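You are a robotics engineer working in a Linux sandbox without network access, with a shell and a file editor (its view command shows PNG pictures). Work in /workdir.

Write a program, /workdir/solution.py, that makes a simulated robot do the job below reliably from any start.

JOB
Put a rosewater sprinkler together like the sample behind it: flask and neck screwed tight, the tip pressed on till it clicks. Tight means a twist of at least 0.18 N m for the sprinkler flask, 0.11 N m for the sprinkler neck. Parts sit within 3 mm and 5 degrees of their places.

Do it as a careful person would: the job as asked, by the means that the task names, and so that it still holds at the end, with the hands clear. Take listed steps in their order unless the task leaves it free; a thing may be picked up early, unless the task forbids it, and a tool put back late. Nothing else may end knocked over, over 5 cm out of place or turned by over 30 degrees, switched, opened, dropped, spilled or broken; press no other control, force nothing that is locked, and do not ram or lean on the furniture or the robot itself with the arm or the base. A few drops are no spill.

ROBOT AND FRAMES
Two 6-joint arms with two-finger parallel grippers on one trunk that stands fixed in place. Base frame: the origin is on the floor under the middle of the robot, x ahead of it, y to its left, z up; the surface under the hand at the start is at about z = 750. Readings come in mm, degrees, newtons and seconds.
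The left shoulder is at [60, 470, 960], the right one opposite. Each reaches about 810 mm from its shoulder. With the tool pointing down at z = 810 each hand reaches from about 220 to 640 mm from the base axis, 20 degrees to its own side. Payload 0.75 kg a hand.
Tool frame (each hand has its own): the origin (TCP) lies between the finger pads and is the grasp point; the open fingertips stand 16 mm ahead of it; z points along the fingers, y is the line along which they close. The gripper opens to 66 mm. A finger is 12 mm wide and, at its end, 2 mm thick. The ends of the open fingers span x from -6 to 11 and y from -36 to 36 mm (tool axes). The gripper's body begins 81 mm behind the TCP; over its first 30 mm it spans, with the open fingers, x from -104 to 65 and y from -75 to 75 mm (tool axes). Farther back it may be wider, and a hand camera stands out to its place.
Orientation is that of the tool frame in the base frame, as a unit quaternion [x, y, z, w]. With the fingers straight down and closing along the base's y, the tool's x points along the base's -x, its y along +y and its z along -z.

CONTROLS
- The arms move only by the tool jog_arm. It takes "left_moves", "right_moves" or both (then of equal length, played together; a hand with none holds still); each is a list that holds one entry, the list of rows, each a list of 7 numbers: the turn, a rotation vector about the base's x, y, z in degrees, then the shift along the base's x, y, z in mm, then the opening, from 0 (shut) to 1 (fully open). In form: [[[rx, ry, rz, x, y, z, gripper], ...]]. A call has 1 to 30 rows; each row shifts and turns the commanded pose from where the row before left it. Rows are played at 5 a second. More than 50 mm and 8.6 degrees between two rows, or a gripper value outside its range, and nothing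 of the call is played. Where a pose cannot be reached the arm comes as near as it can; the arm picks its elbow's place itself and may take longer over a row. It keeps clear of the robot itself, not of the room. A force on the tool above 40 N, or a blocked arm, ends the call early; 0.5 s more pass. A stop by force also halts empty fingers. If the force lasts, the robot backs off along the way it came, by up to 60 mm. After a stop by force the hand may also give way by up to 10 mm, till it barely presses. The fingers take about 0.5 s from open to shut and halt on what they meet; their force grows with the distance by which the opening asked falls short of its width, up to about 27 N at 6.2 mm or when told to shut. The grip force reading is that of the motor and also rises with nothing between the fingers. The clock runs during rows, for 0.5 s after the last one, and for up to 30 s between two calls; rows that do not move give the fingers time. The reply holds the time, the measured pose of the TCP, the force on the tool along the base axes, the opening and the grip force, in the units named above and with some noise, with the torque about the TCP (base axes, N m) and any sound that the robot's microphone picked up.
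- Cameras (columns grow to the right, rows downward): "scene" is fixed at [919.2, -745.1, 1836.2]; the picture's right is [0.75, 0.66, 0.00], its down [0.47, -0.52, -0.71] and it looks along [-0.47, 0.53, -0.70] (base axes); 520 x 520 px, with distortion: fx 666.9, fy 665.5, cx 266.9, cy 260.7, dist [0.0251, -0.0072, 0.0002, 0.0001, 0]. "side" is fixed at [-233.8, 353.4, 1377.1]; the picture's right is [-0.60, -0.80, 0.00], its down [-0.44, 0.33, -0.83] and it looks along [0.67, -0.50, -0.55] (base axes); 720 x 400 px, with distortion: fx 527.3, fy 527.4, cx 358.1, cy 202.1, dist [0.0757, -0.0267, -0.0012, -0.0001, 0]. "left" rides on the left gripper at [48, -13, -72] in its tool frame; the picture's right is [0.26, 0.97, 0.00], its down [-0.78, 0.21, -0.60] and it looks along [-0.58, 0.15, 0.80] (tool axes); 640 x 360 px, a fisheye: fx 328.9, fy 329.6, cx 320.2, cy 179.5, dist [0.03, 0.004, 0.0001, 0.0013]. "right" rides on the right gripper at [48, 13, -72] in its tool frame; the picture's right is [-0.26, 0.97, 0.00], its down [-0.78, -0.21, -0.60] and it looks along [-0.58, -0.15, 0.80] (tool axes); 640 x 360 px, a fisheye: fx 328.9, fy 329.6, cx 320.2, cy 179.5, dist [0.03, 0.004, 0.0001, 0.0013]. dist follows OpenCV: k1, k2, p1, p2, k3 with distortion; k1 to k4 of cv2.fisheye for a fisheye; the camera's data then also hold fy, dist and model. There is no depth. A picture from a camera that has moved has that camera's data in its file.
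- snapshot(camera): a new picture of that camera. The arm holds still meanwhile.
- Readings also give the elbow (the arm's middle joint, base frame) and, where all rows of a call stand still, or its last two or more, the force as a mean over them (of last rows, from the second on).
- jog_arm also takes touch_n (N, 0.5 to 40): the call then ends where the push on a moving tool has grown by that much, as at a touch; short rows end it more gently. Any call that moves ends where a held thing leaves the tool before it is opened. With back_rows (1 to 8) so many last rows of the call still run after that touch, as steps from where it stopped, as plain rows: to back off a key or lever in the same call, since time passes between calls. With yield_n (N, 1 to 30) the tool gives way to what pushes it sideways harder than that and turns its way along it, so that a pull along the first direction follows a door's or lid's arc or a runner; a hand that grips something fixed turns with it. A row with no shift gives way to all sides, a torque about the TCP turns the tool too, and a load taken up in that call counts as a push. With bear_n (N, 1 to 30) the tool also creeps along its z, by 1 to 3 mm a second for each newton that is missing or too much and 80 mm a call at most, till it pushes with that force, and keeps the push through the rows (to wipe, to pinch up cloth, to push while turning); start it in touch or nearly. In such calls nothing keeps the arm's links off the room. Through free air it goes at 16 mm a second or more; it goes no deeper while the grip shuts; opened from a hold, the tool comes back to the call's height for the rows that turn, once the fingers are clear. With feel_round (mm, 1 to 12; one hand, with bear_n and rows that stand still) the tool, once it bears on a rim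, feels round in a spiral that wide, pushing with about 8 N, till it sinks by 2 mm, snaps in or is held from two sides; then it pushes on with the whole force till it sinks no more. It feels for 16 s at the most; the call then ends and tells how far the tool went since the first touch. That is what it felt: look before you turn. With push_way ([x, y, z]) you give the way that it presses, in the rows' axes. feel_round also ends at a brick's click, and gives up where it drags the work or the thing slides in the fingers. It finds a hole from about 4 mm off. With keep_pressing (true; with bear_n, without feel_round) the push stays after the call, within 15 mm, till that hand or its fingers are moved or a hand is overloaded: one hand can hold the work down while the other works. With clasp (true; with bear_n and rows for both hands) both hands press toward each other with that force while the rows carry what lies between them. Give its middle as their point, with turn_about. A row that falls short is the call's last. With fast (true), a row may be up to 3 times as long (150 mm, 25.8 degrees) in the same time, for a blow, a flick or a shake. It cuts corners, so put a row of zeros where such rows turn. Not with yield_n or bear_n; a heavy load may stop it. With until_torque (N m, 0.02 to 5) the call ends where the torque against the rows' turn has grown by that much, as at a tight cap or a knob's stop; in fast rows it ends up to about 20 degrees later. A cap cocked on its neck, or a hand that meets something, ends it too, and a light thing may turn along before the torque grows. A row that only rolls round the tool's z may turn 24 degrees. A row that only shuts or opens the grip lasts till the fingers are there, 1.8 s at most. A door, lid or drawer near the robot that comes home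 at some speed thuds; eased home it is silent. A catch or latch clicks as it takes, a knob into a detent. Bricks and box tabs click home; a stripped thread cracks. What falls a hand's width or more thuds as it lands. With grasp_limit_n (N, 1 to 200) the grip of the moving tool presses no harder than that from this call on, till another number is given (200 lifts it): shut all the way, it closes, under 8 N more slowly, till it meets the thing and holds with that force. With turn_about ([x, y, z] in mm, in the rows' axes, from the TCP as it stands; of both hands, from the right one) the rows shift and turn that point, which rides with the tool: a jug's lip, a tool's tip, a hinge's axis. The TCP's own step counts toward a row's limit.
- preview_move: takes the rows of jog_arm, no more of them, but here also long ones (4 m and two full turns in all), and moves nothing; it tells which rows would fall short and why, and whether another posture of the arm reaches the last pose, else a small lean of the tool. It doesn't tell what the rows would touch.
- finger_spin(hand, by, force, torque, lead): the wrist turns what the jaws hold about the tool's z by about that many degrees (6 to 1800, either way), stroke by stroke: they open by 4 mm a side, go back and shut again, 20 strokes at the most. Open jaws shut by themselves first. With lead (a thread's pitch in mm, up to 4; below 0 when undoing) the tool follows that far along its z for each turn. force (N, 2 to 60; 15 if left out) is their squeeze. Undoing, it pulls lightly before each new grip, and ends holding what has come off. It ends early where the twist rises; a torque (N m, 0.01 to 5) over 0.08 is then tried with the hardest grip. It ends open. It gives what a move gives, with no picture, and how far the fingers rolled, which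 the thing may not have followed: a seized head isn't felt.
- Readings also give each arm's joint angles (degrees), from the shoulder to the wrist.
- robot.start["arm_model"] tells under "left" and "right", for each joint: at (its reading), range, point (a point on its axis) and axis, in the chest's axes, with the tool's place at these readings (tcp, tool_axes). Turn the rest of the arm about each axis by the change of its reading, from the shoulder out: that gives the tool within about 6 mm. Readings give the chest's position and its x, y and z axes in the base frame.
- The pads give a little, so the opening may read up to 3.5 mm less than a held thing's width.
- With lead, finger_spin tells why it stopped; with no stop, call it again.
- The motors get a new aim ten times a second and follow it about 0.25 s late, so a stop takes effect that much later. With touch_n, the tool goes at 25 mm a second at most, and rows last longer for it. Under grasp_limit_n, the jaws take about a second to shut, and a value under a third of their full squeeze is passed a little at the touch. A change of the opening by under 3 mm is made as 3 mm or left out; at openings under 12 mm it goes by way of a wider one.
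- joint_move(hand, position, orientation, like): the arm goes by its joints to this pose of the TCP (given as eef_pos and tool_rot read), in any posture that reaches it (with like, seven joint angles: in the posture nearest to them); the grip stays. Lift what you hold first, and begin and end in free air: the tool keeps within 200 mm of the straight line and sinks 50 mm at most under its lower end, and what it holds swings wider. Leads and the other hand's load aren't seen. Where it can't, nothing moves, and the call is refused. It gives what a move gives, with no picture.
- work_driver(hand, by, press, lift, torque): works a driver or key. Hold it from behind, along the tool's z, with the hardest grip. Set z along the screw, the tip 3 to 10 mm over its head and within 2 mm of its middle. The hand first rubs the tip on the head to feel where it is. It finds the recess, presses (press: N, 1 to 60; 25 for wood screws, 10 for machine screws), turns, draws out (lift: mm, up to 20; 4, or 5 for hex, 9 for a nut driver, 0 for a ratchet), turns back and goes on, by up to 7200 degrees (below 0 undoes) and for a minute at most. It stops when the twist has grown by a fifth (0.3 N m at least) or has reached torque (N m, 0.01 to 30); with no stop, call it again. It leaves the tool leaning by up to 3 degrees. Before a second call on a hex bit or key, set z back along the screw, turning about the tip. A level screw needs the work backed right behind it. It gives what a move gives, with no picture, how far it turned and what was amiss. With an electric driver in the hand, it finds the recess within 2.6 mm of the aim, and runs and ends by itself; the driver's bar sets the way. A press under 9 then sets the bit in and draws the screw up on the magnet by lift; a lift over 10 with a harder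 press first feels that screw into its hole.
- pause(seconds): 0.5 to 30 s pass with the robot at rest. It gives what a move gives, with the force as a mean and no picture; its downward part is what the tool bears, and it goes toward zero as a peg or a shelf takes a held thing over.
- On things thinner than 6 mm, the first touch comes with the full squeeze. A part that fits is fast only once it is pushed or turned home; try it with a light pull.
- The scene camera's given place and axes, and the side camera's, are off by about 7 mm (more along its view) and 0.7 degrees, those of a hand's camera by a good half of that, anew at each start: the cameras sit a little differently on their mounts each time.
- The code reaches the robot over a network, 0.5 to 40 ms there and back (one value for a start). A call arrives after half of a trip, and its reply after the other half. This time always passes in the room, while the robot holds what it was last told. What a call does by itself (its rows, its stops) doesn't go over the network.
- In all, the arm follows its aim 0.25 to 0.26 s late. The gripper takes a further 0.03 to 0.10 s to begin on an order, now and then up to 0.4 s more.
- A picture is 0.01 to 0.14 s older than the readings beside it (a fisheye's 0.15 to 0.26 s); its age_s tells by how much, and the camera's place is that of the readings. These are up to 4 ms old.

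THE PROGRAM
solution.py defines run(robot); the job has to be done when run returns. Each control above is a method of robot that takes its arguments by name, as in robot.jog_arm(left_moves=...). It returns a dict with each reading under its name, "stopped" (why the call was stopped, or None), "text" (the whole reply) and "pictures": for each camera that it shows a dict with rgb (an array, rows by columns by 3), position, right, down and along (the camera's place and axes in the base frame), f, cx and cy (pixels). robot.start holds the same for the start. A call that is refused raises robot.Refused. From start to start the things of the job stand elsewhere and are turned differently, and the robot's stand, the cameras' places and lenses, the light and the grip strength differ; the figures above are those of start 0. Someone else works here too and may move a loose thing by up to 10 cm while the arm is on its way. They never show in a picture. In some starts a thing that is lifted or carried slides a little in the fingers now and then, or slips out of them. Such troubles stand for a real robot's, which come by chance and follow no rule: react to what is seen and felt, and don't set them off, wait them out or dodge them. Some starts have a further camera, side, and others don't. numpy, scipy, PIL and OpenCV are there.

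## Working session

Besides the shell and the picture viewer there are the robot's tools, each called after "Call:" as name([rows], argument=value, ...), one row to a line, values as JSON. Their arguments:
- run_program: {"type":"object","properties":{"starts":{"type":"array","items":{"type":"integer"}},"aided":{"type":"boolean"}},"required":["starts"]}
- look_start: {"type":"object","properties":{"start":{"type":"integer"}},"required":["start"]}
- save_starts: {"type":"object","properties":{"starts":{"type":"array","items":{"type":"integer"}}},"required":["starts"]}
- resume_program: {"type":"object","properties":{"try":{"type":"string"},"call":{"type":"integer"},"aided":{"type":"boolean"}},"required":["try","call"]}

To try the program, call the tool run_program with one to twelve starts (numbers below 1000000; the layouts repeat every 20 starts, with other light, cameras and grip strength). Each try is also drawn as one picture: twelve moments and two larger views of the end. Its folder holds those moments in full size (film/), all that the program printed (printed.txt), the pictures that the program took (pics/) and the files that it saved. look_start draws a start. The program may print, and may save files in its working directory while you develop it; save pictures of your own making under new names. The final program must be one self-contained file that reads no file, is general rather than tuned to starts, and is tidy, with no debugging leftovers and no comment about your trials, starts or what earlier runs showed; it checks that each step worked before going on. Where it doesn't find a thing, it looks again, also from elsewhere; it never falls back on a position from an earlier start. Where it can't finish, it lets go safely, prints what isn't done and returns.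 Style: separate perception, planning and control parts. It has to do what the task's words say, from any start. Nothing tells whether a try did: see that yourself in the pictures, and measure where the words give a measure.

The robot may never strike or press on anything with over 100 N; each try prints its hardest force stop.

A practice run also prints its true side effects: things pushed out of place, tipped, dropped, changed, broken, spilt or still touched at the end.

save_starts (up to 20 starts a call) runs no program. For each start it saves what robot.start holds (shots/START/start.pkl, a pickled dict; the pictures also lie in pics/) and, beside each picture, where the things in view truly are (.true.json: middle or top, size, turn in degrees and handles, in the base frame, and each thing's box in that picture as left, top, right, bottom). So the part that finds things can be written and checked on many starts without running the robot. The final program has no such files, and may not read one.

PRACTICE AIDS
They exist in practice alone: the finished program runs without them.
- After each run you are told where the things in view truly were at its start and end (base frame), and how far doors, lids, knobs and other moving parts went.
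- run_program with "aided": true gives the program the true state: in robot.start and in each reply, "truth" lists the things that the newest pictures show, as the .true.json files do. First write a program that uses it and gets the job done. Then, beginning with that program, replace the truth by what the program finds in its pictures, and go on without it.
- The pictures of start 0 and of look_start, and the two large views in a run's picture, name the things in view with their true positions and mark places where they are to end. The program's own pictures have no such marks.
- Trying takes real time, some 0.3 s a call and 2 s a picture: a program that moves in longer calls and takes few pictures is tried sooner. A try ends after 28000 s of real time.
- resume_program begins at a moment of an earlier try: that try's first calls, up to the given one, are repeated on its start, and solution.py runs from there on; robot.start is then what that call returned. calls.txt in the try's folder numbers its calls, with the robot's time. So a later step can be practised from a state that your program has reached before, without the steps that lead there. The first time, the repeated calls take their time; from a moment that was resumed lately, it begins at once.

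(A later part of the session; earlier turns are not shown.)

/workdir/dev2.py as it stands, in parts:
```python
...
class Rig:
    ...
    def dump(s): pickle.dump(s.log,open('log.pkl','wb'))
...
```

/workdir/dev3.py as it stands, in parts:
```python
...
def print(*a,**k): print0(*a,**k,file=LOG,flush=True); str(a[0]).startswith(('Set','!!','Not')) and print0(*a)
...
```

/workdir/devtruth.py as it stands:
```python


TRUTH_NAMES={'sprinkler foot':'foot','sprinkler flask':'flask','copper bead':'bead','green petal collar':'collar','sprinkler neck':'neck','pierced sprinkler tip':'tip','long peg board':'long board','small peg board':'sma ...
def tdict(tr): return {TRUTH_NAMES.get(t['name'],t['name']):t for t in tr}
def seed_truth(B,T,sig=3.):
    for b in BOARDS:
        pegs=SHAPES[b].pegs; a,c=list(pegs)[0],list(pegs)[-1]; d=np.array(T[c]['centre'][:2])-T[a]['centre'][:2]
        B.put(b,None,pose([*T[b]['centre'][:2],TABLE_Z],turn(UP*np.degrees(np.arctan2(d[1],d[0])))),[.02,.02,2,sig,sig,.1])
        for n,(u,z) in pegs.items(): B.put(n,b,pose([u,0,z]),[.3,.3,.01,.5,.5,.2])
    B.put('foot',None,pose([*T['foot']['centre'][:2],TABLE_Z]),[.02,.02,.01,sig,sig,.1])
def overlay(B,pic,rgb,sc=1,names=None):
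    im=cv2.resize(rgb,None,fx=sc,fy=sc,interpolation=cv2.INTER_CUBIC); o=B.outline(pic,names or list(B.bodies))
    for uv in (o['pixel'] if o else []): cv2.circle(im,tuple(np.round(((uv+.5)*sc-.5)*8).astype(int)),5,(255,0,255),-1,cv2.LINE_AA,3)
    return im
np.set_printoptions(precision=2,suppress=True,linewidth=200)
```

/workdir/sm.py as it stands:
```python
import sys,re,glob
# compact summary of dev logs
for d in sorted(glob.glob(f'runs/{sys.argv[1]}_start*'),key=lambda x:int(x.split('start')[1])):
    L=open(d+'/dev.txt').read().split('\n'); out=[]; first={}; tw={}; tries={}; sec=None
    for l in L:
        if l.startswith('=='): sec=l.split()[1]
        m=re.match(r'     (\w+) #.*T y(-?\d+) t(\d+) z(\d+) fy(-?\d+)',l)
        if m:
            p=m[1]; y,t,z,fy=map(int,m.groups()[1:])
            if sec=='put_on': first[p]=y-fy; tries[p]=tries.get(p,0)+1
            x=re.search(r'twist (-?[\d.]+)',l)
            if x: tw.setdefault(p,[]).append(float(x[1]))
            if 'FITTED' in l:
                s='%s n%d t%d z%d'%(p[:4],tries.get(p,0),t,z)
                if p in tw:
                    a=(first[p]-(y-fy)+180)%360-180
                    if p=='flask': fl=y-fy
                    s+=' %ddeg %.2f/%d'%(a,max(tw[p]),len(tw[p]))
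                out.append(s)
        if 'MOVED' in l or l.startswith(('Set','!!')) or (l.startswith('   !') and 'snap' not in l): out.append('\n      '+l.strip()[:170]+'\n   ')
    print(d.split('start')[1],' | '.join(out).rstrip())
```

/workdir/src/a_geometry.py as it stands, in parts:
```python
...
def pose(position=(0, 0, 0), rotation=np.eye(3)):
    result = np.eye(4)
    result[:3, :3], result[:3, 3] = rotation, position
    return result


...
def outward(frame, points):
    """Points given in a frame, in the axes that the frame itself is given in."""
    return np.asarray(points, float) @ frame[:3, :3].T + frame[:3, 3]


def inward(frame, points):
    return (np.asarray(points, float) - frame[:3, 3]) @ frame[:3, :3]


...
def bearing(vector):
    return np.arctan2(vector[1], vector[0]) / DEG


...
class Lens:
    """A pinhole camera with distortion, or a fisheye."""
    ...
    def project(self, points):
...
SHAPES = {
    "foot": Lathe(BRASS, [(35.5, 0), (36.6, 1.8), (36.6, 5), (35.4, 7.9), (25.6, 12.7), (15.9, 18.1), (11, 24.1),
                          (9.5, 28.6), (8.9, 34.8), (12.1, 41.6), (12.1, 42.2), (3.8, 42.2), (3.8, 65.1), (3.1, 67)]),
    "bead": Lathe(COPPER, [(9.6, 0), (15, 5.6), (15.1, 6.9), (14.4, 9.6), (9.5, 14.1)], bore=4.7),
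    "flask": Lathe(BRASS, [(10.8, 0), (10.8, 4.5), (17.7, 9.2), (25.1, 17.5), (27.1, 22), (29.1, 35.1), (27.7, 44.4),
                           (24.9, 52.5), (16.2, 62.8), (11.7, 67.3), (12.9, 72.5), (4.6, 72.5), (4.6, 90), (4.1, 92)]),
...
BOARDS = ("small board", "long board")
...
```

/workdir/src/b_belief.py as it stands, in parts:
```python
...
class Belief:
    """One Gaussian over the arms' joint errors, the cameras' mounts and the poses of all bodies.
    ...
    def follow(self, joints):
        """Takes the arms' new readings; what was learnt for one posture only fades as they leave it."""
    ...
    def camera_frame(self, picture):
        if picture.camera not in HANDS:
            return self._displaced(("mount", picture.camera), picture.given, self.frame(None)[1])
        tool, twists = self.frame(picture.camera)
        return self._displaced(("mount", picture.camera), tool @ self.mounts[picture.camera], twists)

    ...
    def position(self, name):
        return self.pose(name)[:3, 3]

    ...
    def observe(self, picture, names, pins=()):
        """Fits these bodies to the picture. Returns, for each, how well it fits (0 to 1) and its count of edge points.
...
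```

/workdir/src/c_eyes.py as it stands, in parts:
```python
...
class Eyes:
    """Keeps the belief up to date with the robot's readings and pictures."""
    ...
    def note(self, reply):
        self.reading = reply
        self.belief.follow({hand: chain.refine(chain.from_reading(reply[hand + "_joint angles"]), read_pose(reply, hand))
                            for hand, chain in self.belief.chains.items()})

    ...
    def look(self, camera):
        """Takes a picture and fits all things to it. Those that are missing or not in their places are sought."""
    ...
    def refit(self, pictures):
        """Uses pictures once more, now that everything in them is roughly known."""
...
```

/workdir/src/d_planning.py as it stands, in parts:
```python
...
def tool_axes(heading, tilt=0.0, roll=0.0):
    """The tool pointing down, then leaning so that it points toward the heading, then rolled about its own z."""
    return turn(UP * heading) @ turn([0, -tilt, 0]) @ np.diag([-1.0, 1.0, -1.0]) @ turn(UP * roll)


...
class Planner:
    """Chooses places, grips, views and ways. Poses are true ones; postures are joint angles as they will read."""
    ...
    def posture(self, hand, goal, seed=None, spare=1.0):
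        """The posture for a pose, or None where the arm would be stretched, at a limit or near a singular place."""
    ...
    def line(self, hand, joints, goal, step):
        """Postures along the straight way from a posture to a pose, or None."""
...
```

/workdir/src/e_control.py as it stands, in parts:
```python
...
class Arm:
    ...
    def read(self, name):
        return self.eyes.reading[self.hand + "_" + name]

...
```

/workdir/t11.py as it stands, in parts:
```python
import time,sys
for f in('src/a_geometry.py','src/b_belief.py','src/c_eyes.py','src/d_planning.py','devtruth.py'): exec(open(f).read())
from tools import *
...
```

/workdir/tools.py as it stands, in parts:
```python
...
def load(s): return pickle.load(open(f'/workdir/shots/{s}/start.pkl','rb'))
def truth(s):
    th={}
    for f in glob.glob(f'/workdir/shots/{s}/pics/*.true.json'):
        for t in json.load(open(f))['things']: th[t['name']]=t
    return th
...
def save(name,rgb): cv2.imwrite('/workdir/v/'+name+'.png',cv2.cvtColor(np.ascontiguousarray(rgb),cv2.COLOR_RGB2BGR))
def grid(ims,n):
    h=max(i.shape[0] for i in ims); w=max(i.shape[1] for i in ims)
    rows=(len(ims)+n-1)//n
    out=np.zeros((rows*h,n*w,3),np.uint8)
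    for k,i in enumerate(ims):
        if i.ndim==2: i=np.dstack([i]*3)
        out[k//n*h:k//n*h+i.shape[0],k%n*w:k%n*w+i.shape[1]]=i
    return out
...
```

Call:
run_program(starts=[0,4,5,6,7,8], aided=true)

```text
start 0: the program ran to its end; ended at 722 s after 339 calls; force stops 0; side effects: none; picture: runs/032_start0/film.png
truly, at the start (base frame, mm): sprinkler foot middle [413.0, 57.0, 783.0], turned 80.0 degrees; copper bead middle [344.0, -173.0, 777.0], turned 89.0 degrees; green petal collar middle [376.0, 181.0, 775.0], turned 82.0 degrees; sprinkler flask middle [388.0, 270.0, 808.0], turned 82.0 degrees; sprinkler neck middle [343.0, -233.0, 811.0], turned 89.0 degrees; pierced sprinkler tip middle [344.0, -113.0, 776.0], turned 89.0 degrees; long peg board middle [344.0, -173.0, 764.0], turned -91.0 degrees; sample sign middle [511.0, 54.0, 769.0], turned -65.0 degrees; water jug middle [400.0, -400.0, 855.0], turned -70.0 degrees; small peg board middle [382.0, 226.0, 764.0], turned -98.0 degrees; sample sprinkler middle [674.0, 107.0, 879.0], turned 65.0 degrees
truly, at the end (base frame, mm): sprinkler foot middle [344.0, 52.0, 783.0], turned 77.0 degrees; copper bead middle [343.0, 51.0, 799.0], turned -137.0 degrees; green petal collar middle [377.0, 177.0, 779.0], turned 85.0 degrees; sprinkler flask middle [344.0, 52.0, 852.0], turned 75.0 degrees; sprinkler neck middle [343.0, -233.0, 811.0], turned 89.0 degrees; pierced sprinkler tip middle [344.0, -113.0, 776.0], turned 89.0 degrees; sample sign middle [511.0, 54.0, 769.0], turned -65.0 degrees; small peg board middle [380.0, 226.0, 764.0], turned -97.0 degrees; long peg board middle [344.0, -173.0, 764.0], turned -91.0 degrees; sample sprinkler middle [674.0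, 107.0, 879.0], turned 65.0 degrees; water jug middle [400.0, -400.0, 855.0], turned -70.0 degrees
Setback: the foot has been moved.
Setback: the left arm was stopped: stopped in row 5 (left hand): the held thing left the tool; the commanded pose is now the measured one.
Setback: the collar is not in the left hand.
Setback: the collar is not in the left hand.
!! left: ['collar', 'neck', 'tip'] 463s

start 4: the program ran to its end; ended at 834 s after 553 calls; force stops 0; side effects: none; picture: runs/032_start4/film.png
truly, at the start (base frame, mm): sprinkler foot middle [462.0, -33.0, 783.0], turned 68.0 degrees; copper bead middle [350.0, -215.0, 777.0], turned 111.0 degrees; green petal collar middle [382.0, 145.0, 775.0], turned 57.0 degrees; sprinkler flask middle [432.0, 221.0, 808.0], turned 57.0 degrees; sprinkler neck middle [372.0, -270.0, 811.0], turned 111.0 degrees; pierced sprinkler tip middle [328.0, -159.0, 776.0], turned 111.0 degrees; small peg board middle [407.0, 183.0, 764.0], turned -123.0 degrees; sample sign middle [527.0, 163.0, 769.0], turned -95.0 degrees; long peg board middle [350.0, -215.0, 764.0], turned -69.0 degrees; water jug middle [400.0, -450.0, 855.0], turned -70.0 degrees; sample sprinkler middle [670.0, 55.0, 879.0], turned 70.0 degrees; white paper wrapper middle [721.0, 172.0, 751.0], its own corners [[725.0, 147.0, 750.0], [744.0, 182.0, 750.0], [717.0, 197.0, 750.0], [699.0, 161.0, 750.0]], 100% lying open
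truly, at the end (base frame, mm): sprinkler foot middle [333.0, -32.0, 783.0], turned 39.0 degrees; copper bead middle [332.0, -32.0, 799.0], turned -172.0 degrees; green petal collar middle [333.0, -31.0, 883.0], turned 19.0 degrees; sprinkler flask middle [333.0, -32.0, 852.0], turned 10.0 degrees; sprinkler neck middle [333.0, -32.0, 938.0], turned 80.0 degrees; pierced sprinkler tip middle [333.0, -32.0, 993.0], turned 100.0 degrees; water jug middle [400.0, -450.0, 855.0], turned -70.0 degrees; long peg board middle [350.0, -215.0, 764.0], turned -68.0 degrees; small peg board middle [407.0, 183.0, 764.0], turned -123.0 degrees; sample sign middle [527.0, 163.0, 769.0], turned -95.0 degrees
!! left: [] 653s

start 5: the program ran to its end; ended at 366 s after 129 calls; force stops 0; side effects: none; picture: runs/032_start5/film.png
truly, at the start (base frame, mm): sprinkler foot middle [413.0, -7.0, 783.0], turned 55.0 degrees; copper bead middle [452.0, -173.0, 777.0], turned 100.0 degrees; green petal collar middle [454.0, 113.0, 775.0], turned 87.0 degrees; sprinkler flask middle [458.0, 203.0, 808.0], turned 87.0 degrees; sprinkler neck middle [462.0, -232.0, 811.0], turned 100.0 degrees; pierced sprinkler tip middle [442.0, -114.0, 776.0], turned 100.0 degrees; long peg board middle [452.0, -173.0, 764.0], turned -80.0 degrees; water jug middle [400.0, -450.0, 855.0], turned -70.0 degrees; small peg board middle [456.0, 158.0, 764.0], turned -93.0 degrees; sample sign middle [548.0, 106.0, 769.0], turned -83.0 degrees; sample sprinkler middle [652.0, 87.0, 879.0], turned 67.0 degrees
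truly, at the end (base frame, mm): sprinkler foot middle [413.0, -7.0, 783.0], turned 55.0 degrees; copper bead middle [452.0, -173.0, 777.0], turned 100.0 degrees; green petal collar middle [454.0, 113.0, 775.0], turned 87.0 degrees; sprinkler flask middle [458.0, 203.0, 808.0], turned 87.0 degrees; sprinkler neck middle [462.0, -232.0, 811.0], turned 100.0 degrees; pierced sprinkler tip middle [442.0, -114.0, 776.0], turned 100.0 degrees; small peg board middle [456.0, 158.0, 764.0], turned -93.0 degrees; sample sign middle [548.0, 106.0, 769.0], turned -83.0 degrees; sample sprinkler middle [652.0, 87.0, 879.0], turned 67.0 degrees; water jug middle [400.0, -450.0, 855.0], turned -70.0 degrees; white paper wrapper middle [721.0, 172.0, 751.0], its own corners [[725.0, 147.0, 750.0], [744.0, 183.0, 750.0], [717.0, 197.0, 750.0], [699.0, 162.0, 750.0]], 100% lying open; lid middle [571.0, 493.0, 772.0], turned 58.0 degrees; black oil bottle middle [613.0, 466.0, 772.0], turned 58.0 degrees; red and green broom middle [765.0, -121.0, 774.0], turned 16.0 degrees; long peg board middle [452.0, -173.0, 764.0], turned -80.0 degrees
Setback: there is no room in reach for the foot.
Setback: there is no room in reach for the foot.
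Setback: there is no room in reach for the foot.
Setback: there is no room in reach for the foot.
!! left: ['bead', 'flask', 'collar', 'neck', 'tip'] 209s

start 6: the program ran to its end; ended at 774 s after 497 calls; force stops 0; side effects: none; picture: runs/032_start6/film.png
truly, at the start (base frame, mm): sprinkler foot middle [417.0, 101.0, 783.0], turned 80.0 degrees; copper bead middle [433.0, -69.0, 777.0], turned 94.0 degrees; green petal collar middle [332.0, 236.0, 775.0], turned 54.0 degrees; sprinkler flask middle [385.0, 309.0, 808.0], turned 54.0 degrees; sprinkler neck middle [437.0, -129.0, 811.0], turned 94.0 degrees; pierced sprinkler tip middle [428.0, -10.0, 776.0], turned 94.0 degrees; long peg board middle [433.0, -69.0, 764.0], turned -86.0 degrees; water jug middle [400.0, -300.0, 855.0], turned -70.0 degrees; small peg board middle [358.0, 273.0, 764.0], turned -126.0 degrees; sample sign middle [551.0, 272.0, 769.0], turned -80.0 degrees; sample sprinkler middle [683.0, 199.0, 879.0], turned 119.0 degrees
truly, at the end (base frame, mm): sprinkler foot middle [323.0, 77.0, 783.0], turned 79.0 degrees; copper bead middle [323.0, 77.0, 799.0], turned 62.0 degrees; green petal collar middle [323.0, 77.0, 883.0], turned 37.0 degrees; sprinkler flask middle [323.0, 77.0, 852.0], turned -7.0 degrees; sprinkler neck middle [323.0, 77.0, 938.0], turned 120.0 degrees; pierced sprinkler tip middle [323.0, 77.0, 993.0], turned 91.0 degrees; water jug middle [400.0, -300.0, 855.0], turned -70.0 degrees; small peg board middle [356.0, 273.0, 764.0], turned -125.0 degrees; long peg board middle [431.0, -70.0, 764.0], turned -86.0 degrees; sample sign middle [551.0, 272.0, 769.0], turned -80.0 degrees
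!! left: [] 572s

start 7: the program ran to its end; ended at 1039 s after 570 calls; force stops 0; side effects: sp rose is still touched; picture: runs/032_start7/film.png
truly, at the start (base frame, mm): sprinkler foot middle [410.0, 49.0, 783.0], turned 68.0 degrees; copper bead middle [347.0, -108.0, 777.0], turned 93.0 degrees; green petal collar middle [324.0, 192.0, 775.0], turned 98.0 degrees; sprinkler flask middle [312.0, 281.0, 808.0], turned 98.0 degrees; sprinkler neck middle [350.0, -168.0, 811.0], turned 93.0 degrees; pierced sprinkler tip middle [344.0, -48.0, 776.0], turned 93.0 degrees; long peg board middle [347.0, -108.0, 764.0], turned -87.0 degrees; small peg board middle [318.0, 237.0, 764.0], turned -82.0 degrees; sample sprinkler middle [518.0, 255.0, 879.0], turned 94.0 degrees; water jug middle [350.0, -400.0, 855.0], turned -70.0 degrees; sample sign middle [547.0, 79.0, 769.0], turned -111.0 degrees
truly, at the end (base frame, mm): sprinkler foot middle [305.0, 68.0, 783.0], turned 80.0 degrees; copper bead middle [306.0, 69.0, 799.0], turned 78.0 degrees; green petal collar middle [306.0, 69.0, 883.0], turned 55.0 degrees; sprinkler flask middle [305.0, 68.0, 852.0], turned 53.0 degrees; sprinkler neck middle [305.0, 68.0, 938.0], turned 112.0 degrees; pierced sprinkler tip middle [304.0, 72.0, 1020.0], turned 122.0 degrees; small peg board middle [317.0, 238.0, 764.0], turned -82.0 degrees; long peg board middle [346.0, -108.0, 764.0], turned -87.0 degrees; sample sprinkler middle [518.0, 255.0, 879.0], turned 94.0 degrees; sample sign middle [547.0, 79.0, 769.0], turned -111.0 degrees
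Setback: the left hand finds no way.
Setback: the left hand finds no way.
Setback: the left hand finds no way.
Setback: the left hand finds no way.
!! left: ['tip'] 763s

start 8: the program ran to its end; ended at 373 s after 131 calls; force stops 0; side effects: none; picture: runs/032_start8/film.png
truly, at the start (base frame, mm): sprinkler foot middle [569.0, 9.0, 783.0], turned 86.0 degrees; copper bead middle [518.0, -178.0, 777.0], turned 128.0 degrees; green petal collar middle [447.0, 102.0, 775.0], turned 95.0 degrees; sprinkler flask middle [440.0, 192.0, 808.0], turned 95.0 degrees; sprinkler neck middle [555.0, -225.0, 811.0], turned 128.0 degrees; pierced sprinkler tip middle [480.0, -131.0, 776.0], turned 128.0 degrees; small peg board middle [443.0, 147.0, 764.0], turned -85.0 degrees; long peg board middle [518.0, -178.0, 764.0], turned -52.0 degrees; water jug middle [500.0, -450.0, 855.0], turned -70.0 degrees; sample sign middle [676.0, 41.0, 769.0], turned -82.0 degrees; sample sprinkler middle [736.0, 165.0, 879.0], turned 76.0 degrees
truly, at the end (base frame, mm): sprinkler foot middle [569.0, 88.0, 783.0], turned 90.0 degrees; copper bead middle [518.0, -178.0, 777.0], turned 128.0 degrees; green petal collar middle [447.0, 102.0, 775.0], turned 95.0 degrees; sprinkler flask middle [440.0, 192.0, 808.0], turned 95.0 degrees; sprinkler neck middle [555.0, -225.0, 811.0], turned 128.0 degrees; pierced sprinkler tip middle [480.0, -131.0, 776.0], turned 128.0 degrees; small peg board middle [443.0, 147.0, 764.0], turned -85.0 degrees; sample sprinkler middle [736.0, 165.0, 879.0], turned 76.0 degrees; sample sign middle [676.0, 41.0, 769.0], turned -82.0 degrees; water jug middle [500.0, -450.0, 855.0], turned -70.0 degrees; lid middle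 [671.0, 493.0, 772.0], turned 58.0 degrees; black oil bottle middle [714.0, 466.0, 772.0], turned 58.0 degrees; long peg board middle [518.0, -178.0, 764.0], turned -52.0 degrees; white paper wrapper middle [821.0, 172.0, 751.0], its own corners [[825.0, 147.0, 750.0], [844.0, 182.0, 750.0], [817.0, 197.0, 750.0], [799.0, 161.0, 750.0]], 100% lying open
Setback: the foot is not where it was.
Setback: there is no room in reach for the foot.
Setback: there is no room in reach for the foot.
Setback: there is no room in reach for the foot.
!! left: ['bead', 'flask', 'collar', 'neck', 'tip'] 198s
```

```bash
cd /workdir; python sm.py 032; grep -A32 "== take collar" runs/032_start0/dev.txt | head -40 | cut -c1-200
```

```text
0 
      MOVED #28 foot [413.0, 57.0, 783.0] [346.0, 50.0, 783.0] -1.0 0 hand [-16.  67.  94.]
    | 
      Setback: the foot has been moved.
    | bead n9 t0 z792 | flas n8 t0 z806 18deg 0.27/10 | 
      !#270 stopped in row 5 (left hand): the held thing left the tool; the commanded pose is now the measured one
    | 
      Setback: the left arm was stopped: stopped in row 5 (left hand): the held thing left the tool; the commanded pose is now the measured one.
    | 
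      Setback: the collar is not in the left hand.
    | 
      Setback: the collar is not in the left hand.
    | 
      !! left: ['collar', 'neck', 'tip'] 463s
4 bead n9 t0 z792 | flas n15 t0 z806 19deg 0.29/10 | coll n8 t0 z878 | neck n8 t0 z889 19deg 0.17/21 | tip n5 t0 z979 | 
      !! left: [] 653s
5 
      Setback: there is no room in reach for the foot.
    | 
      Setback: there is no room in reach for the foot.
    | 
      Setback: there is no room in reach for the foot.
    | 
      Setback: there is no room in reach for the foot.
    | 
      !! left: ['bead', 'flask', 'collar', 'neck', 'tip'] 209s
6 bead n8 t0 z792 | flas n7 t0 z806 18deg 0.27/9 | coll n15 t0 z878 | neck n5 t0 z889 17deg 0.17/16 | 
      MOVED #484 tip [323.0, 77.0, 998.0] [323.0, 77.0, 993.0] 0.0 1 hand [-1.  8.  5.]
    | tip n5 t1 z979 | 
      !! left: [] 572s
7 bead n8 t0 z792 | flas n6 t0 z806 21deg 0.29/13 | coll n7 t0 z878 | neck n7 t0 z889 35deg 0.20/19 | 
      Setback: the left hand finds no way.
    | 
      Setback: the left hand finds no way.
    | 
      Setback: the left hand finds no way.
    | 
      Setback: the left hand finds no way.
    | 
      !! left: ['tip'] 763s
8 
      MOVED #30 foot [569.0, 9.0, 783.0] [569.0, 88.0, 783.0] 4.0 0 hand [-6.  2. 65.]
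    | 
      Setback: the foot is not where it was.
    | 
      Setback: there is no room in reach for the foot.
    | 
      Setback: there is no room in reach for the foot.
    | 
      Setback: there is no room in reach for the foot.
    | 
      !! left: ['bead', 'flask', 'collar', 'neck', 'tip'] 198s
== take collar #250
  look 61 #256 l smal:0.60 coll:0.07 samp:0.24 foot:0.48 fing:0.70 
  look 62 #258 l smal:0.59 coll:0.06 foot:0.48 fing:0.66 
  look 63 #260 l smal:0.58 coll:0.07 foot:0.48 fing:0.61 
  look 64 #266 l smal:0.58 coll:0.08 foot:0.44 fing:0.50  hold [-1.29  0.2  13.55] [ 0.33 -0.01]
  look 65 #269 l smal:0.61 coll:0.14 foot:0.47 fing:0.60  hold [-1.16  0.14 13.54] [ 0.44 -0.17]
== put_on left collar #269
   !#270 stopped in row 5 (left hand): the held thing left the tool; the commanded pose is now the measured one
Setback: the left arm was stopped: stopped in row 5 (left hand): the held thing left the tool; the commanded pose is now the measured one.
== withdraw #270
== survey #274
  look 66 #276 l smal:0.48 coll:0.02 flas:0.37 long:0.53 tip:0.43 foot:0.26  hold [-1.17  0.14 13.55] [ 0.44 -0.15]
  look 67 #278 l smal:0.44 coll:0.00 flas:0.37 long:0.45 neck:0.46 tip:0.43 foot:0.54  hold [-1.17  0.14 13.55] [ 0.44 -0.15]
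  look 68 #282 r flas:0.42 long:0.53 neck:0.30 tip:0.29 samp:0.28 foot:0.27 fing:0.64 
  look 69 #284 r smal:0.48 flas:0.41 long:0.51 neck:0.42 tip:0.41 samp:0.28 foot:0.22 fing:0.60 
  look 70 #287 r smal:0.40 flas:0.34 long:0.56 tip:0.26 foot:0.26 fing:0.53 
  look 71 #290 r long:0.45 neck:0.41 tip:0.37 samp:0.29 foot:0.34 fing:0.63 
  look 72 #294 l smal:0.58 coll:0.02 flas:0.41 long:0.48 bead:0.62 tip:0.43 foot:0.36  hold [-1.16  0.14 13.54] [ 0.43 -0.15]
  look 73 #297 l smal:0.65 coll:0.02  hold [-1.16  0.14 13.54] [ 0.42 -0.16]
  look 74 #300 l smal:0.56 coll:0.01 flas:0.38 long:0.38 neck:0.42 bead:0.62 tip:0.36 foot:0.33  hold [-1.16  0.14 13.54] [ 0.42 -0.17]
== put_on left collar #300
Setback: the collar is not in the left hand.
== withdraw #304
== survey #310
  look 75 #312 l smal:0.48 coll:0.02 flas:0.36 long:0.55 tip:0.43 foot:0.39  hold [-0.62  0.22 13.56] [ 0.45 -0.16]
  look 76 #314 l smal:0.44 coll:0.00 flas:0.35 long:0.44 neck:0.45 tip:0.43 foot:0.55  hold [-0.61  0.21 13.56] [ 0.45 -0.17]
  look 77 #318 r flas:0.42 long:0.54 neck:0.33 tip:0.28 samp:0.28 foot:0.31 fing:0.65 
  look 78 #320 r smal:0.35 flas:0.41 long:0.52 neck:0.42 tip:0.36 samp:0.30 foot:0.26 fing:0.61 
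  look 79 #323 r smal:0.39 flas:0.35 long:0.56 tip:0.32 foot:0.31 fing:0.53 
  look 80 #325 r long:0.45 neck:0.40 tip:0.38 samp:0.31 foot:0.31 fing:0.63 
  look 81 #329 l smal:0.59 coll:0.03 flas:0.44 long:0.49 bead:0.61 tip:0.39 foot:0.39  hold [-0.56  0.3  13.56] [ 0.45 -0.16]
  look 82 #332 l smal:0.64 coll:0.03  hold [-0.5   0.25 13.57] [ 0.45 -0.17]
  look 83 #335 l smal:0.58 coll:0.02 flas:0.35 long:0.38 neck:0.39 tip:0.34 foot:0.36  hold [-0.39  0.28 13.57] [ 0.46 -0.16]
```

```bash
cd /workdir && grep -A22 "== put_on left tip" runs/032_start7/dev.txt | head -40 | cut -c1-180; grep "neck #" runs/032_start7/dev.txt | cut -c1-190 | sed 's/rel \[[^]]*\] //' | tail -27
```

```text
     neck #300 tilt 0.1 z 935.6 roll 3.3 lag -0.3 F [4.4, 10.6, 3.3] Tz 0.01 gap 14.5 T y152 t0 z893 fy85
     neck #301 tilt 0.1 z 935.4 roll 3.3 lag -0.1 F [-0.1, 1.0, 8.2] Tz 0.03 gap 14.5 T y152 t0 z893 fy85
     neck #303 tilt 0.3 z 935.7 roll 3.3 lag -0.1 F [-0.1, 1.0, 8.2] Tz 0.03 gap 14.5 T y152 t0 z893 fy85
     neck #325 tilt 0.1 z 912.2 roll -149.4 lag -0.5 F [-1.8, 5.3, 8.9] Tz 0.04 gap 22.4 312.8805520693758 T y-159 t0 z892 fy85
     neck #341 tilt 0.1 z 910.2 roll -149.6 lag -0.2 F [1.0, -0.3, 8.7] Tz 0.0 gap 22.4 625.5508822392255 T y-110 t0 z891 fy84
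     neck #354 tilt 0.1 z 910.2 roll -149.4 lag -0.2 F [-2.2, 3.4, 6.9] Tz 0.06 gap 22.1 938.2265967394745 T y-62 t0 z890 fy83
     neck #369 tilt 0.1 z 910.2 roll 51.3 lag -0.5 F [0.8, -1.7, 15.1] Tz 0.01 gap 22.1 1050.0 T y-174 t0 z889 fy83
     neck #371 tilt 0.0 z 910.2 roll 43.6 lag -0.3 F [0.4, -0.9, 9.3] Tz 0.04 gap 22.1 twist -0.000 T y179 t0 z889 fy83
     neck #372 tilt 0.0 z 910.2 roll 35.5 lag -0.2 F [0.8, -1.7, 10.2] Tz -0.01 gap 22.1 twist -0.050 T y171 t0 z889 fy83
     neck #373 tilt 0.0 z 910.1 roll 27.5 lag -0.2 F [1.9, -2.1, 8.0] Tz 0.06 gap 22.1 twist 0.020 T y163 t0 z889 fy83
     neck #374 tilt 0.0 z 910.1 roll 19.6 lag -0.3 F [-0.1, -0.6, 8.7] Tz 0.01 gap 22.1 twist -0.030 T y155 t0 z889 fy83
     neck #375 tilt 0.0 z 910.1 roll 11.5 lag -0.1 F [1.0, -1.4, 8.4] Tz -0.02 gap 22.1 twist -0.060 T y147 t0 z889 fy83
     neck #376 tilt 0.0 z 910.1 roll 3.5 lag -0.2 F [0.0, -0.7, 6.2] Tz 0.01 gap 22.1 twist -0.030 T y139 t0 z889 fy83
     neck #377 tilt 0.0 z 910.1 roll -4.1 lag -0.6 F [-1.1, 1.8, 5.9] Tz 0.06 gap 22.1 twist 0.020 T y131 t0 z889 fy83
     neck #382 tilt 0.0 z 910.1 roll -12.0 lag -0.7 F [-0.9, 0.1, 6.7] Tz 0.14 gap 22.1 twist 0.114 T y123 t0 z889 fy83
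     neck #387 tilt 0.0 z 910.0 roll -14.7 lag -1.0 F [1.1, -1.8, 9.4] Tz 0.13 gap 22.1 twist 0.142 T y121 t0 z889 fy83
     neck #392 tilt 0.0 z 910.0 roll -17.8 lag -0.8 F [-0.1, 1.6, 6.8] Tz 0.13 gap 22.1 twist 0.128 T y120 t0 z889 fy83
     neck #397 tilt 0.0 z 910.0 roll -21.1 lag -0.6 F [0.3, -1.4, 6.5] Tz 0.14 gap 22.1 twist 0.106 T y119 t0 z889 fy83
     neck #402 tilt 0.0 z 910.0 roll -23.9 lag -0.8 F [2.3, -2.5, 9.1] Tz 0.14 gap 22.1 twist 0.094 T y119 t0 z889 fy83
     neck #407 tilt 0.0 z 910.0 roll -27.2 lag -0.5 F [-0.9, 1.5, 7.0] Tz 0.11 gap 22.1 twist 0.078 T y118 t0 z889 fy83
     neck #412 tilt 0.0 z 910.0 roll -30.1 lag -0.5 F [-0.5, -0.1, 7.2] Tz 0.09 gap 22.1 twist 0.068 T y118 t0 z889 fy83
     neck #417 tilt 0.0 z 909.9 roll -33.0 lag -0.6 F [-1.1, 1.2, 7.6] Tz 0.13 gap 22.1 twist 0.114 T y118 t0 z889 fy82
     neck #422 tilt 0.0 z 909.9 roll -35.9 lag -0.7 F [-0.7, 1.2, 7.0] Tz 0.13 gap 22.1 twist 0.130 T y117 t0 z889 fy82
     neck #427 tilt 0.0 z 909.9 roll -38.8 lag -0.8 F [0.5, -1.4, 8.0] Tz 0.12 gap 22.1 twist 0.160 T y116 t0 z889 fy82
     neck #432 tilt 0.0 z 909.9 roll -41.7 lag -0.9 F [0.2, -1.3, 8.4] Tz 0.16 gap 22.4 twist 0.154 T y114 t0 z889 fy81
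     neck #437 tilt 0.0 z 909.9 roll -44.6 lag -1.1 F [-0.4, 0.5, 7.8] Tz 0.22 gap 22.4 twist 0.196 T y112 t0 z889 fy80
     neck #445 tilt 0.2 z 1020.0 roll -44.5 lag 0.0 F [-0.2, -1.2, -1.8] Tz 0.0 gap 48.2 FITTED T y112 t0 z889 fy80
```

```bash
cd /workdir && python - <<'E'
for f in('src/a_geometry.py','src/b_belief.py','src/d_planning.py','devtruth.py'): exec(open(f).read())
from tools import *
S=load(0); B=Belief(S); P=Planner(B); ch=B.chains['left']
print(ch.shoulder,ch.points)
for z in(800,850,880,910,940,970,1000,1030,1060):
    out=[]
    for tilt in(0,12,20,30):
      for r in range(450,720,4):
        j=P.posture('left',pose([60+r*.6,470-r*.8,z],tool_axes(bearing([.6,-.8]),tilt)),spare=0)
        if j is None: break
        if j[2]>55: a=r
        if j[2]>38: b=r
        c=r
      out.append((a,b,c))
    print(z,out)
# maps of layouts
ims=[]
for s in range(20):
    T=tdict(list(truth(s).values())); B=Belief(load(s)); seed_truth(B,T); im=np.full((300,500,3),255,np.uint8)
    px=lambda p:(int(250-p[1]/2),int(300-(p[0]-180)/2))
    for sh in((60,470),(60,-470)):
        for r,c in((548,(0,160,0)),(595,(200,200,0))): cv2.circle(im,px(sh),r//2,c,1)
    for b in BOARDS: cv2.polylines(im,[np.int32([px(p) for p in outward(B.pose(b),np.c_[SHAPES[b].corners,np.zeros(4)])])],True,(0,100,0),2)
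    for n,r in(('foot',37),('sample',37),('jug',60),('sign',25),('flask',29),('neck',12)): 
        if n in T: cv2.circle(im,px(T[n]['centre']),r//2,(200,0,0) if n=='foot' else (0,0,200),1)
    e=T['jug']['centre'][0]-140; cv2.line(im,px((e,-500)),px((e,500)),(0,0,0),1); cv2.putText(im,str(s),(5,20),0,.7,(0,0,0),2); im[-1]=0; im[:,-1]=0
    ims.append(im)
save('a',grid(ims,4))
E
```

```text
[ 59.71 470.02 960.  ] [[  59.71  470.02  912.  ]
 [  59.71  470.02  960.  ]
 [ 116.65  371.95 1244.1 ]
 [ 216.32  200.29 1268.2 ]
 [ 266.15  114.41 1280.3 ]
 [ 264.95  115.71 1175.5 ]]
800 [(558, 586, 598), (602, 626, 638), (626, 654, 662), (626, 654, 662)]
850 [(554, 582, 594), (594, 622, 634), (622, 650, 662), (658, 682, 698)]
880 [(546, 574, 586), (590, 618, 630), (618, 646, 658), (654, 678, 694)]
910 [(538, 566, 582), (582, 610, 622), (610, 638, 654), (646, 674, 686)]
940 [(530, 558, 574), (574, 602, 614), (602, 630, 646), (638, 666, 682)]
970 [(518, 550, 562), (562, 590, 606), (594, 622, 634), (630, 658, 670)]
1000 [(506, 538, 550), (550, 578, 594), (582, 610, 622), (618, 646, 662)]
1030 [(490, 522, 538), (534, 566, 578), (566, 598, 610), (606, 634, 650)]
1060 [(474, 506, 518), (518, 550, 562), (550, 582, 594), (590, 622, 634)]
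```

View /workdir/v/a.png

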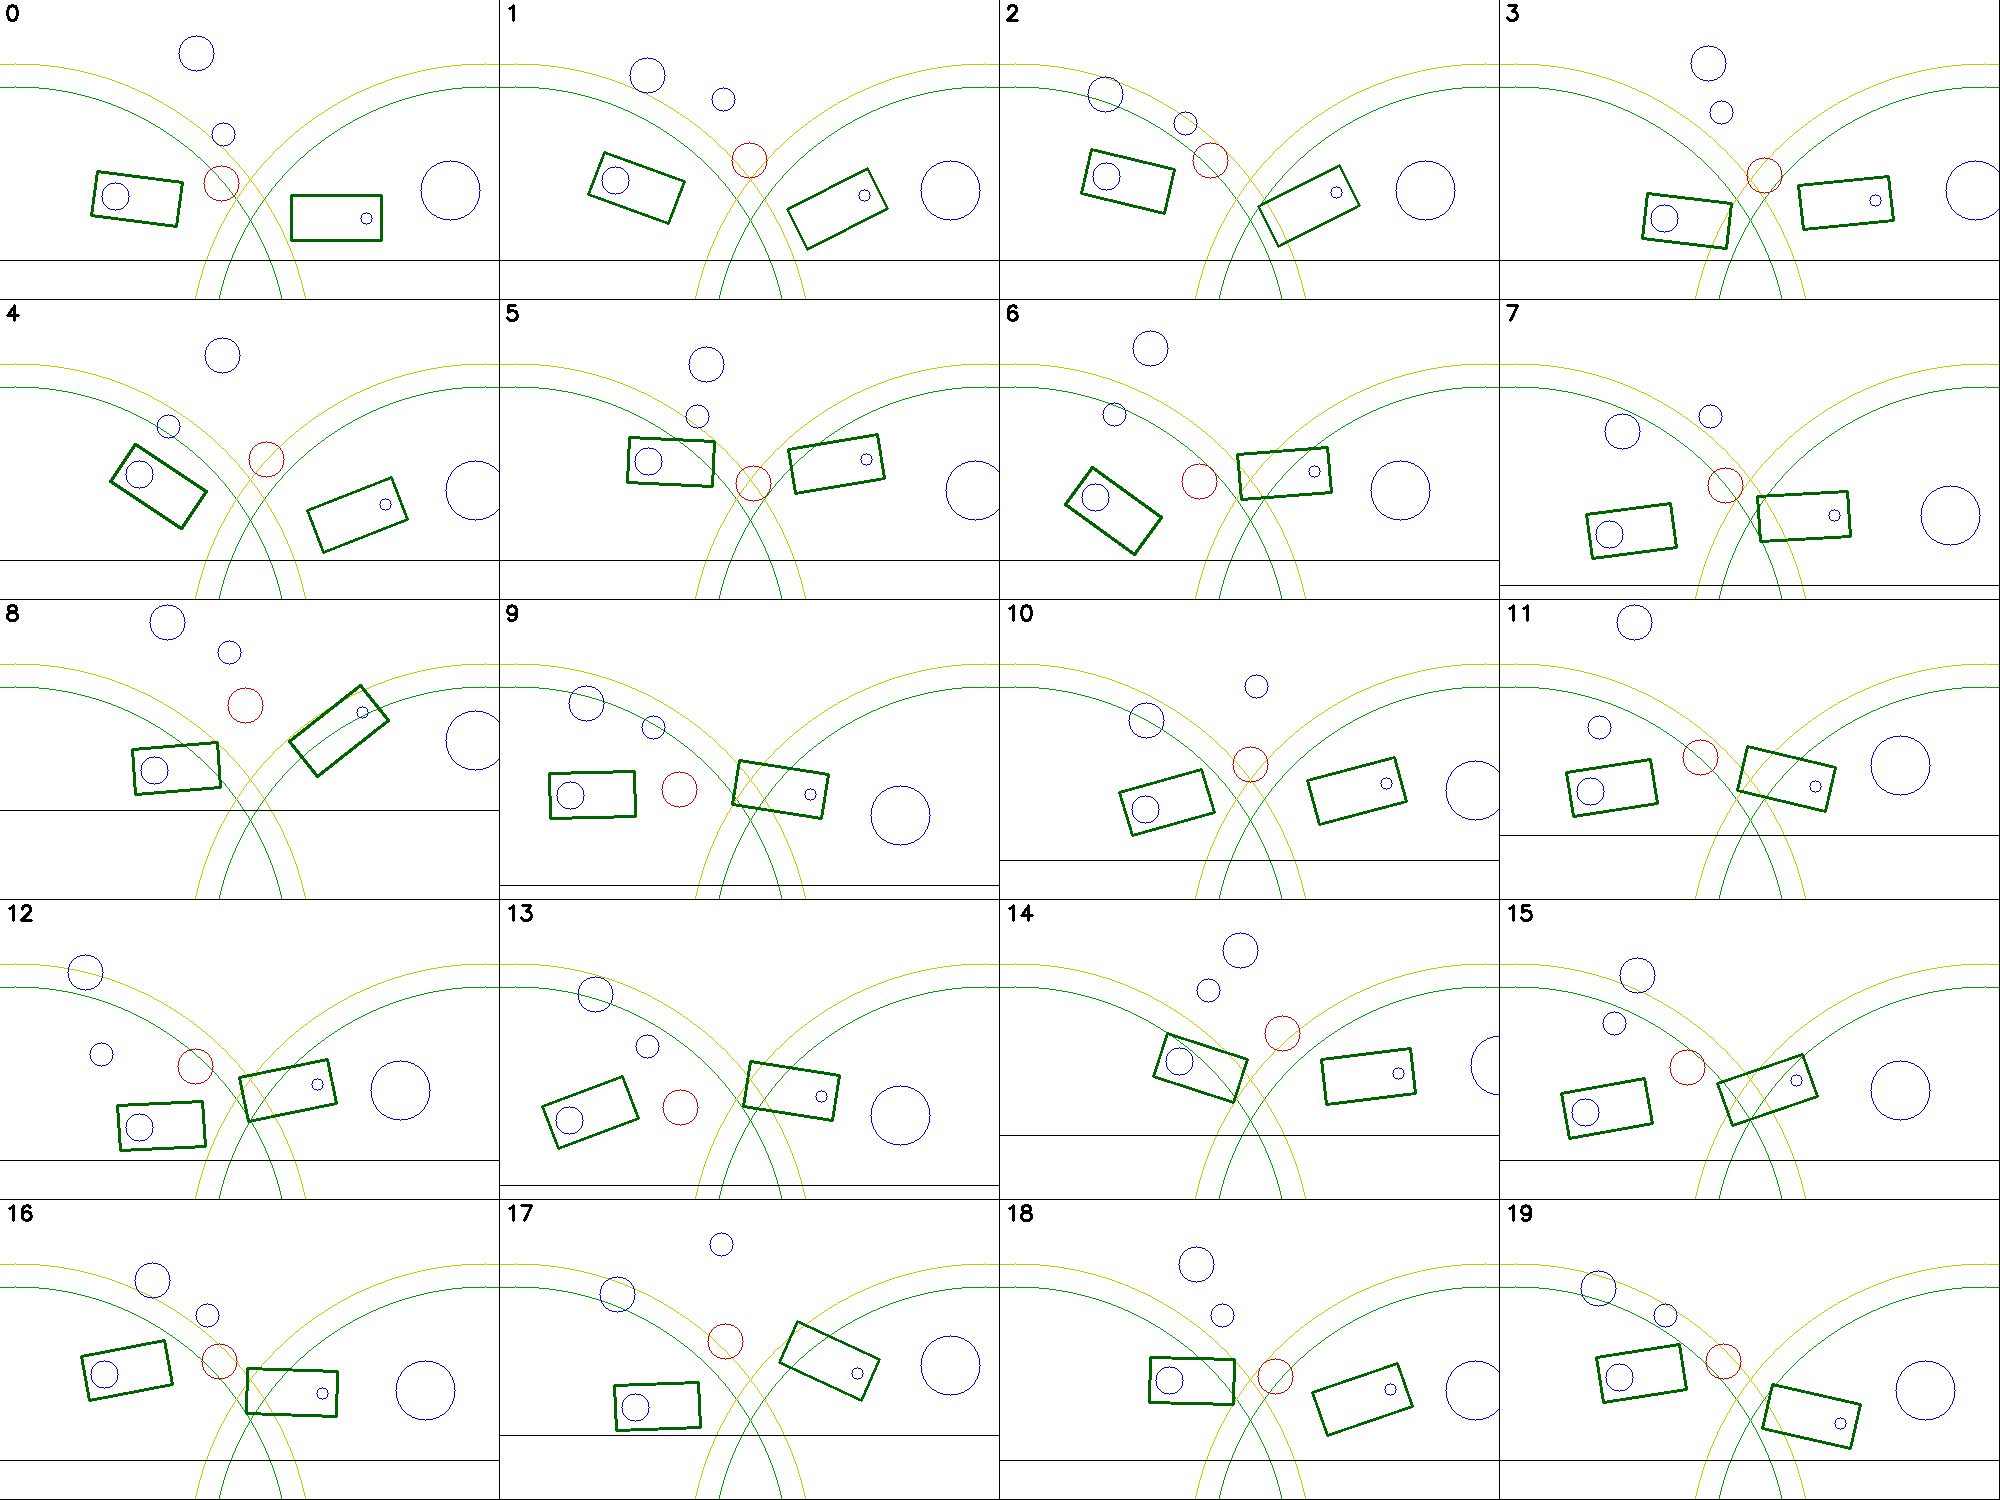

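```bash
cd /workdir && ls runs/032_start0/pics | sed -n '118,150p' | tr '\n' ' '; python - <<'E'
import glob,cv2
from tools import *
fs=sorted(glob.glob('runs/032_start0/pics/*.png')); print(len(fs))
sel=[f for f in fs if 'left' in f or 'right' in f]
ims=[cv2.imread(sel[i])[...,::-1] for i in (60,61,62,65,66,71,72,73,70)]
save('a',grid(ims,3))
E
```

```text
219_left.png 221_left.json 221_left.png 236_left.json 236_left.png 238_left.json 238_left.png 285_left.json 285_left.png 286_right.json 286_right.png 293_left.json 293_left.png 295_left.json 295_left.png 297_left.json 297_left.png 303_left.json 303_left.png 306_left.json 306_left.png 314_left.json 314_left.png 316_left.json 316_left.png 320_right.json 320_right.png 322_right.json 322_right.png 326_right.json 326_right.png 329_right.json 329_right.png 87
```

View /workdir/v/a.png

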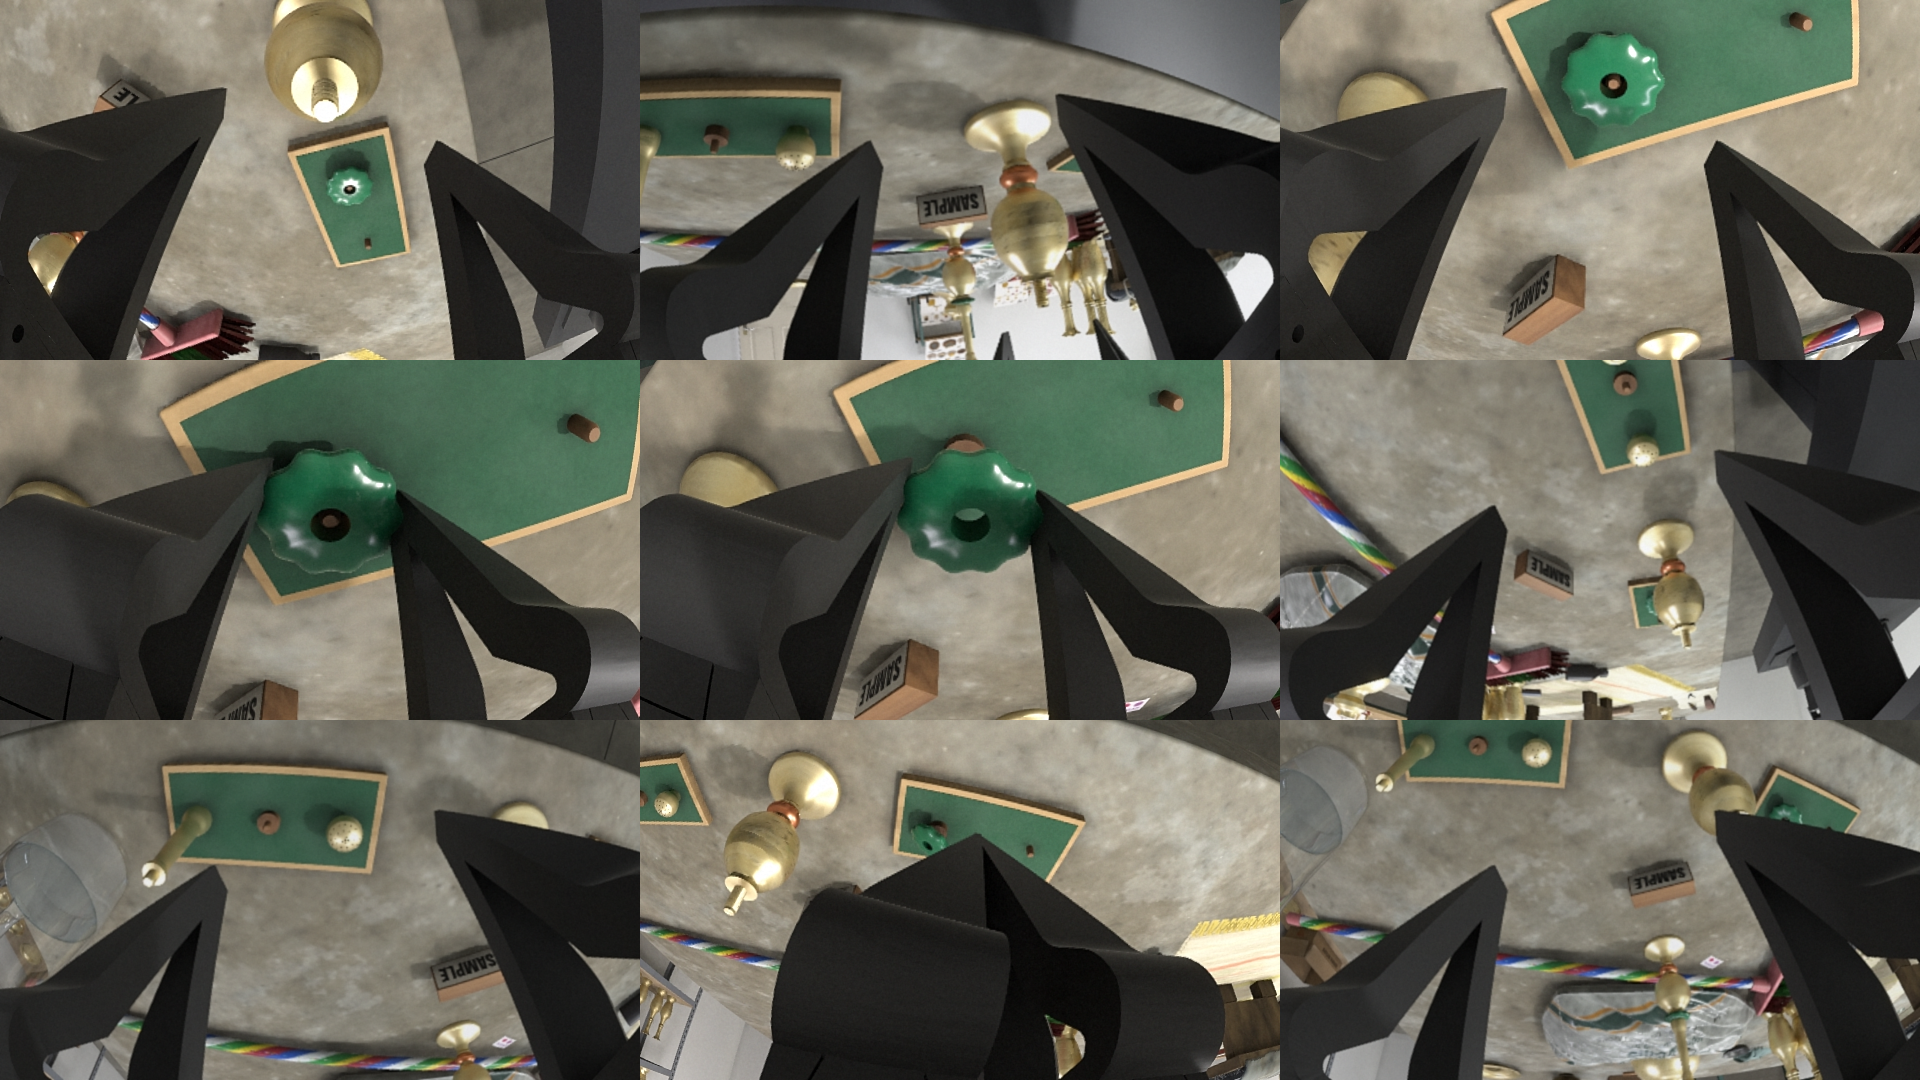

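```bash
cd /workdir && export OMP_NUM_THREADS=1 && cat > t12.py <<'E'
import time,sys
for f in('src/a_geometry.py','src/b_belief.py','src/c_eyes.py','src/d_planning.py','devtruth.py'): exec(open(f).read())
from tools import *
class Fake:
    def snapshot(s,camera): return s.r
out={}
for s in map(int,sys.argv[2:]):
    S,L=pickle.load(open(glob.glob(f'runs/*_start{s}/log.pkl')[0],'rb')); F=Fake(); F.start=S; E=Eyes(F); B=E.belief; pics=[]; rgbs=[]
    for n,k,r in L:
        if n!='snapshot': E.note(r); continue
        if k['camera']=='scene': continue
        F.r=r; pics.append(E.look(k['camera'])); rgbs.append(r['pictures'][k['camera']]['rgb'])
    E.refit(pics); cams=[]
    for p in pics: B.follow(p.joints); B.observe(p,list(B.bodies)); cams.append(B.camera_frame(p)[0])
    T=tdict(list(truth(s%20).values()))
    print(s,E.moved,E.missing,max(np.linalg.norm((B.position(n)[:2]-T[n]['centre'][:2])) for n in('flask','collar','neck','tip','foot')).round(1),flush=True)
    out[s]=dict(rgbs=rgbs,cams=cams,lens=[vars(p.lens) for p in pics],poses={n:B.pose(n) for n in B.bodies})
pickle.dump(out,open(sys.argv[1],'wb'))
E
(python t12.py /tmp/s1.pkl $(seq 100 109) > /tmp/a.txt 2>&1 &); python t12.py /tmp/s2.pkl $(seq 110 119) > /tmp/b.txt 2>&1; sleep 8; cat /tmp/a.txt /tmp/b.txt | tr '\n' ';'
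cat > t13.py <<'E'
for f in('src/a_geometry.py','src/b_belief.py'): exec(open(f).read())
from tools import *
D={**pickle.load(open('/tmp/s1.pkl','rb')),**pickle.load(open('/tmp/s2.pkl','rb'))}
def lens(d): l=Lens.__new__(Lens); l.__dict__.update(d); return l
ims=[]
for s,d in list(D.items()):
  for i in (0,2,3):
    uv=lens(d['lens'][i]).project(inward(d['cams'][i],outward(d['poses']['collar'],[0,0,6]))); rgb=d['rgbs'][i]
    sm=np.log(cv2.GaussianBlur(rgb.astype(np.float32),(0,0),.8)+12); red=sm[...,0]-sm[...,1]; yel=sm[...,1]-sm[...,2]
    crop=lambda im:cv2.resize(cv2.getRectSubPix(im,(80,80),tuple(map(float,uv))),(160,160),interpolation=cv2.INTER_NEAREST)
    ims+=[crop(rgb),crop(np.uint8(np.clip(-red*220,0,255)))]
save('a',grid(ims,12))
E
python t13.py
```

```text
100 set() set() 2.1;101 set() set() 2.5;102 set() set() 9.4;103 set() set() 7.2;104 set() set() 6.4;105 set() set() 9.7;106 set() set() 4.3;107 set() set() 3.9;108 set() set() 3.1;109 set() set() 3.4;110 set() set() 5.6;111 set() set() 3.1;112 set() set() 3.1;113 set() set() 8.8;114 set() set() 4.2;115 set() set() 7.1;116 set() set() 8.9;117 set() set() 3.1;118 set() set() 5.2;119 set() set() 10.9;
```

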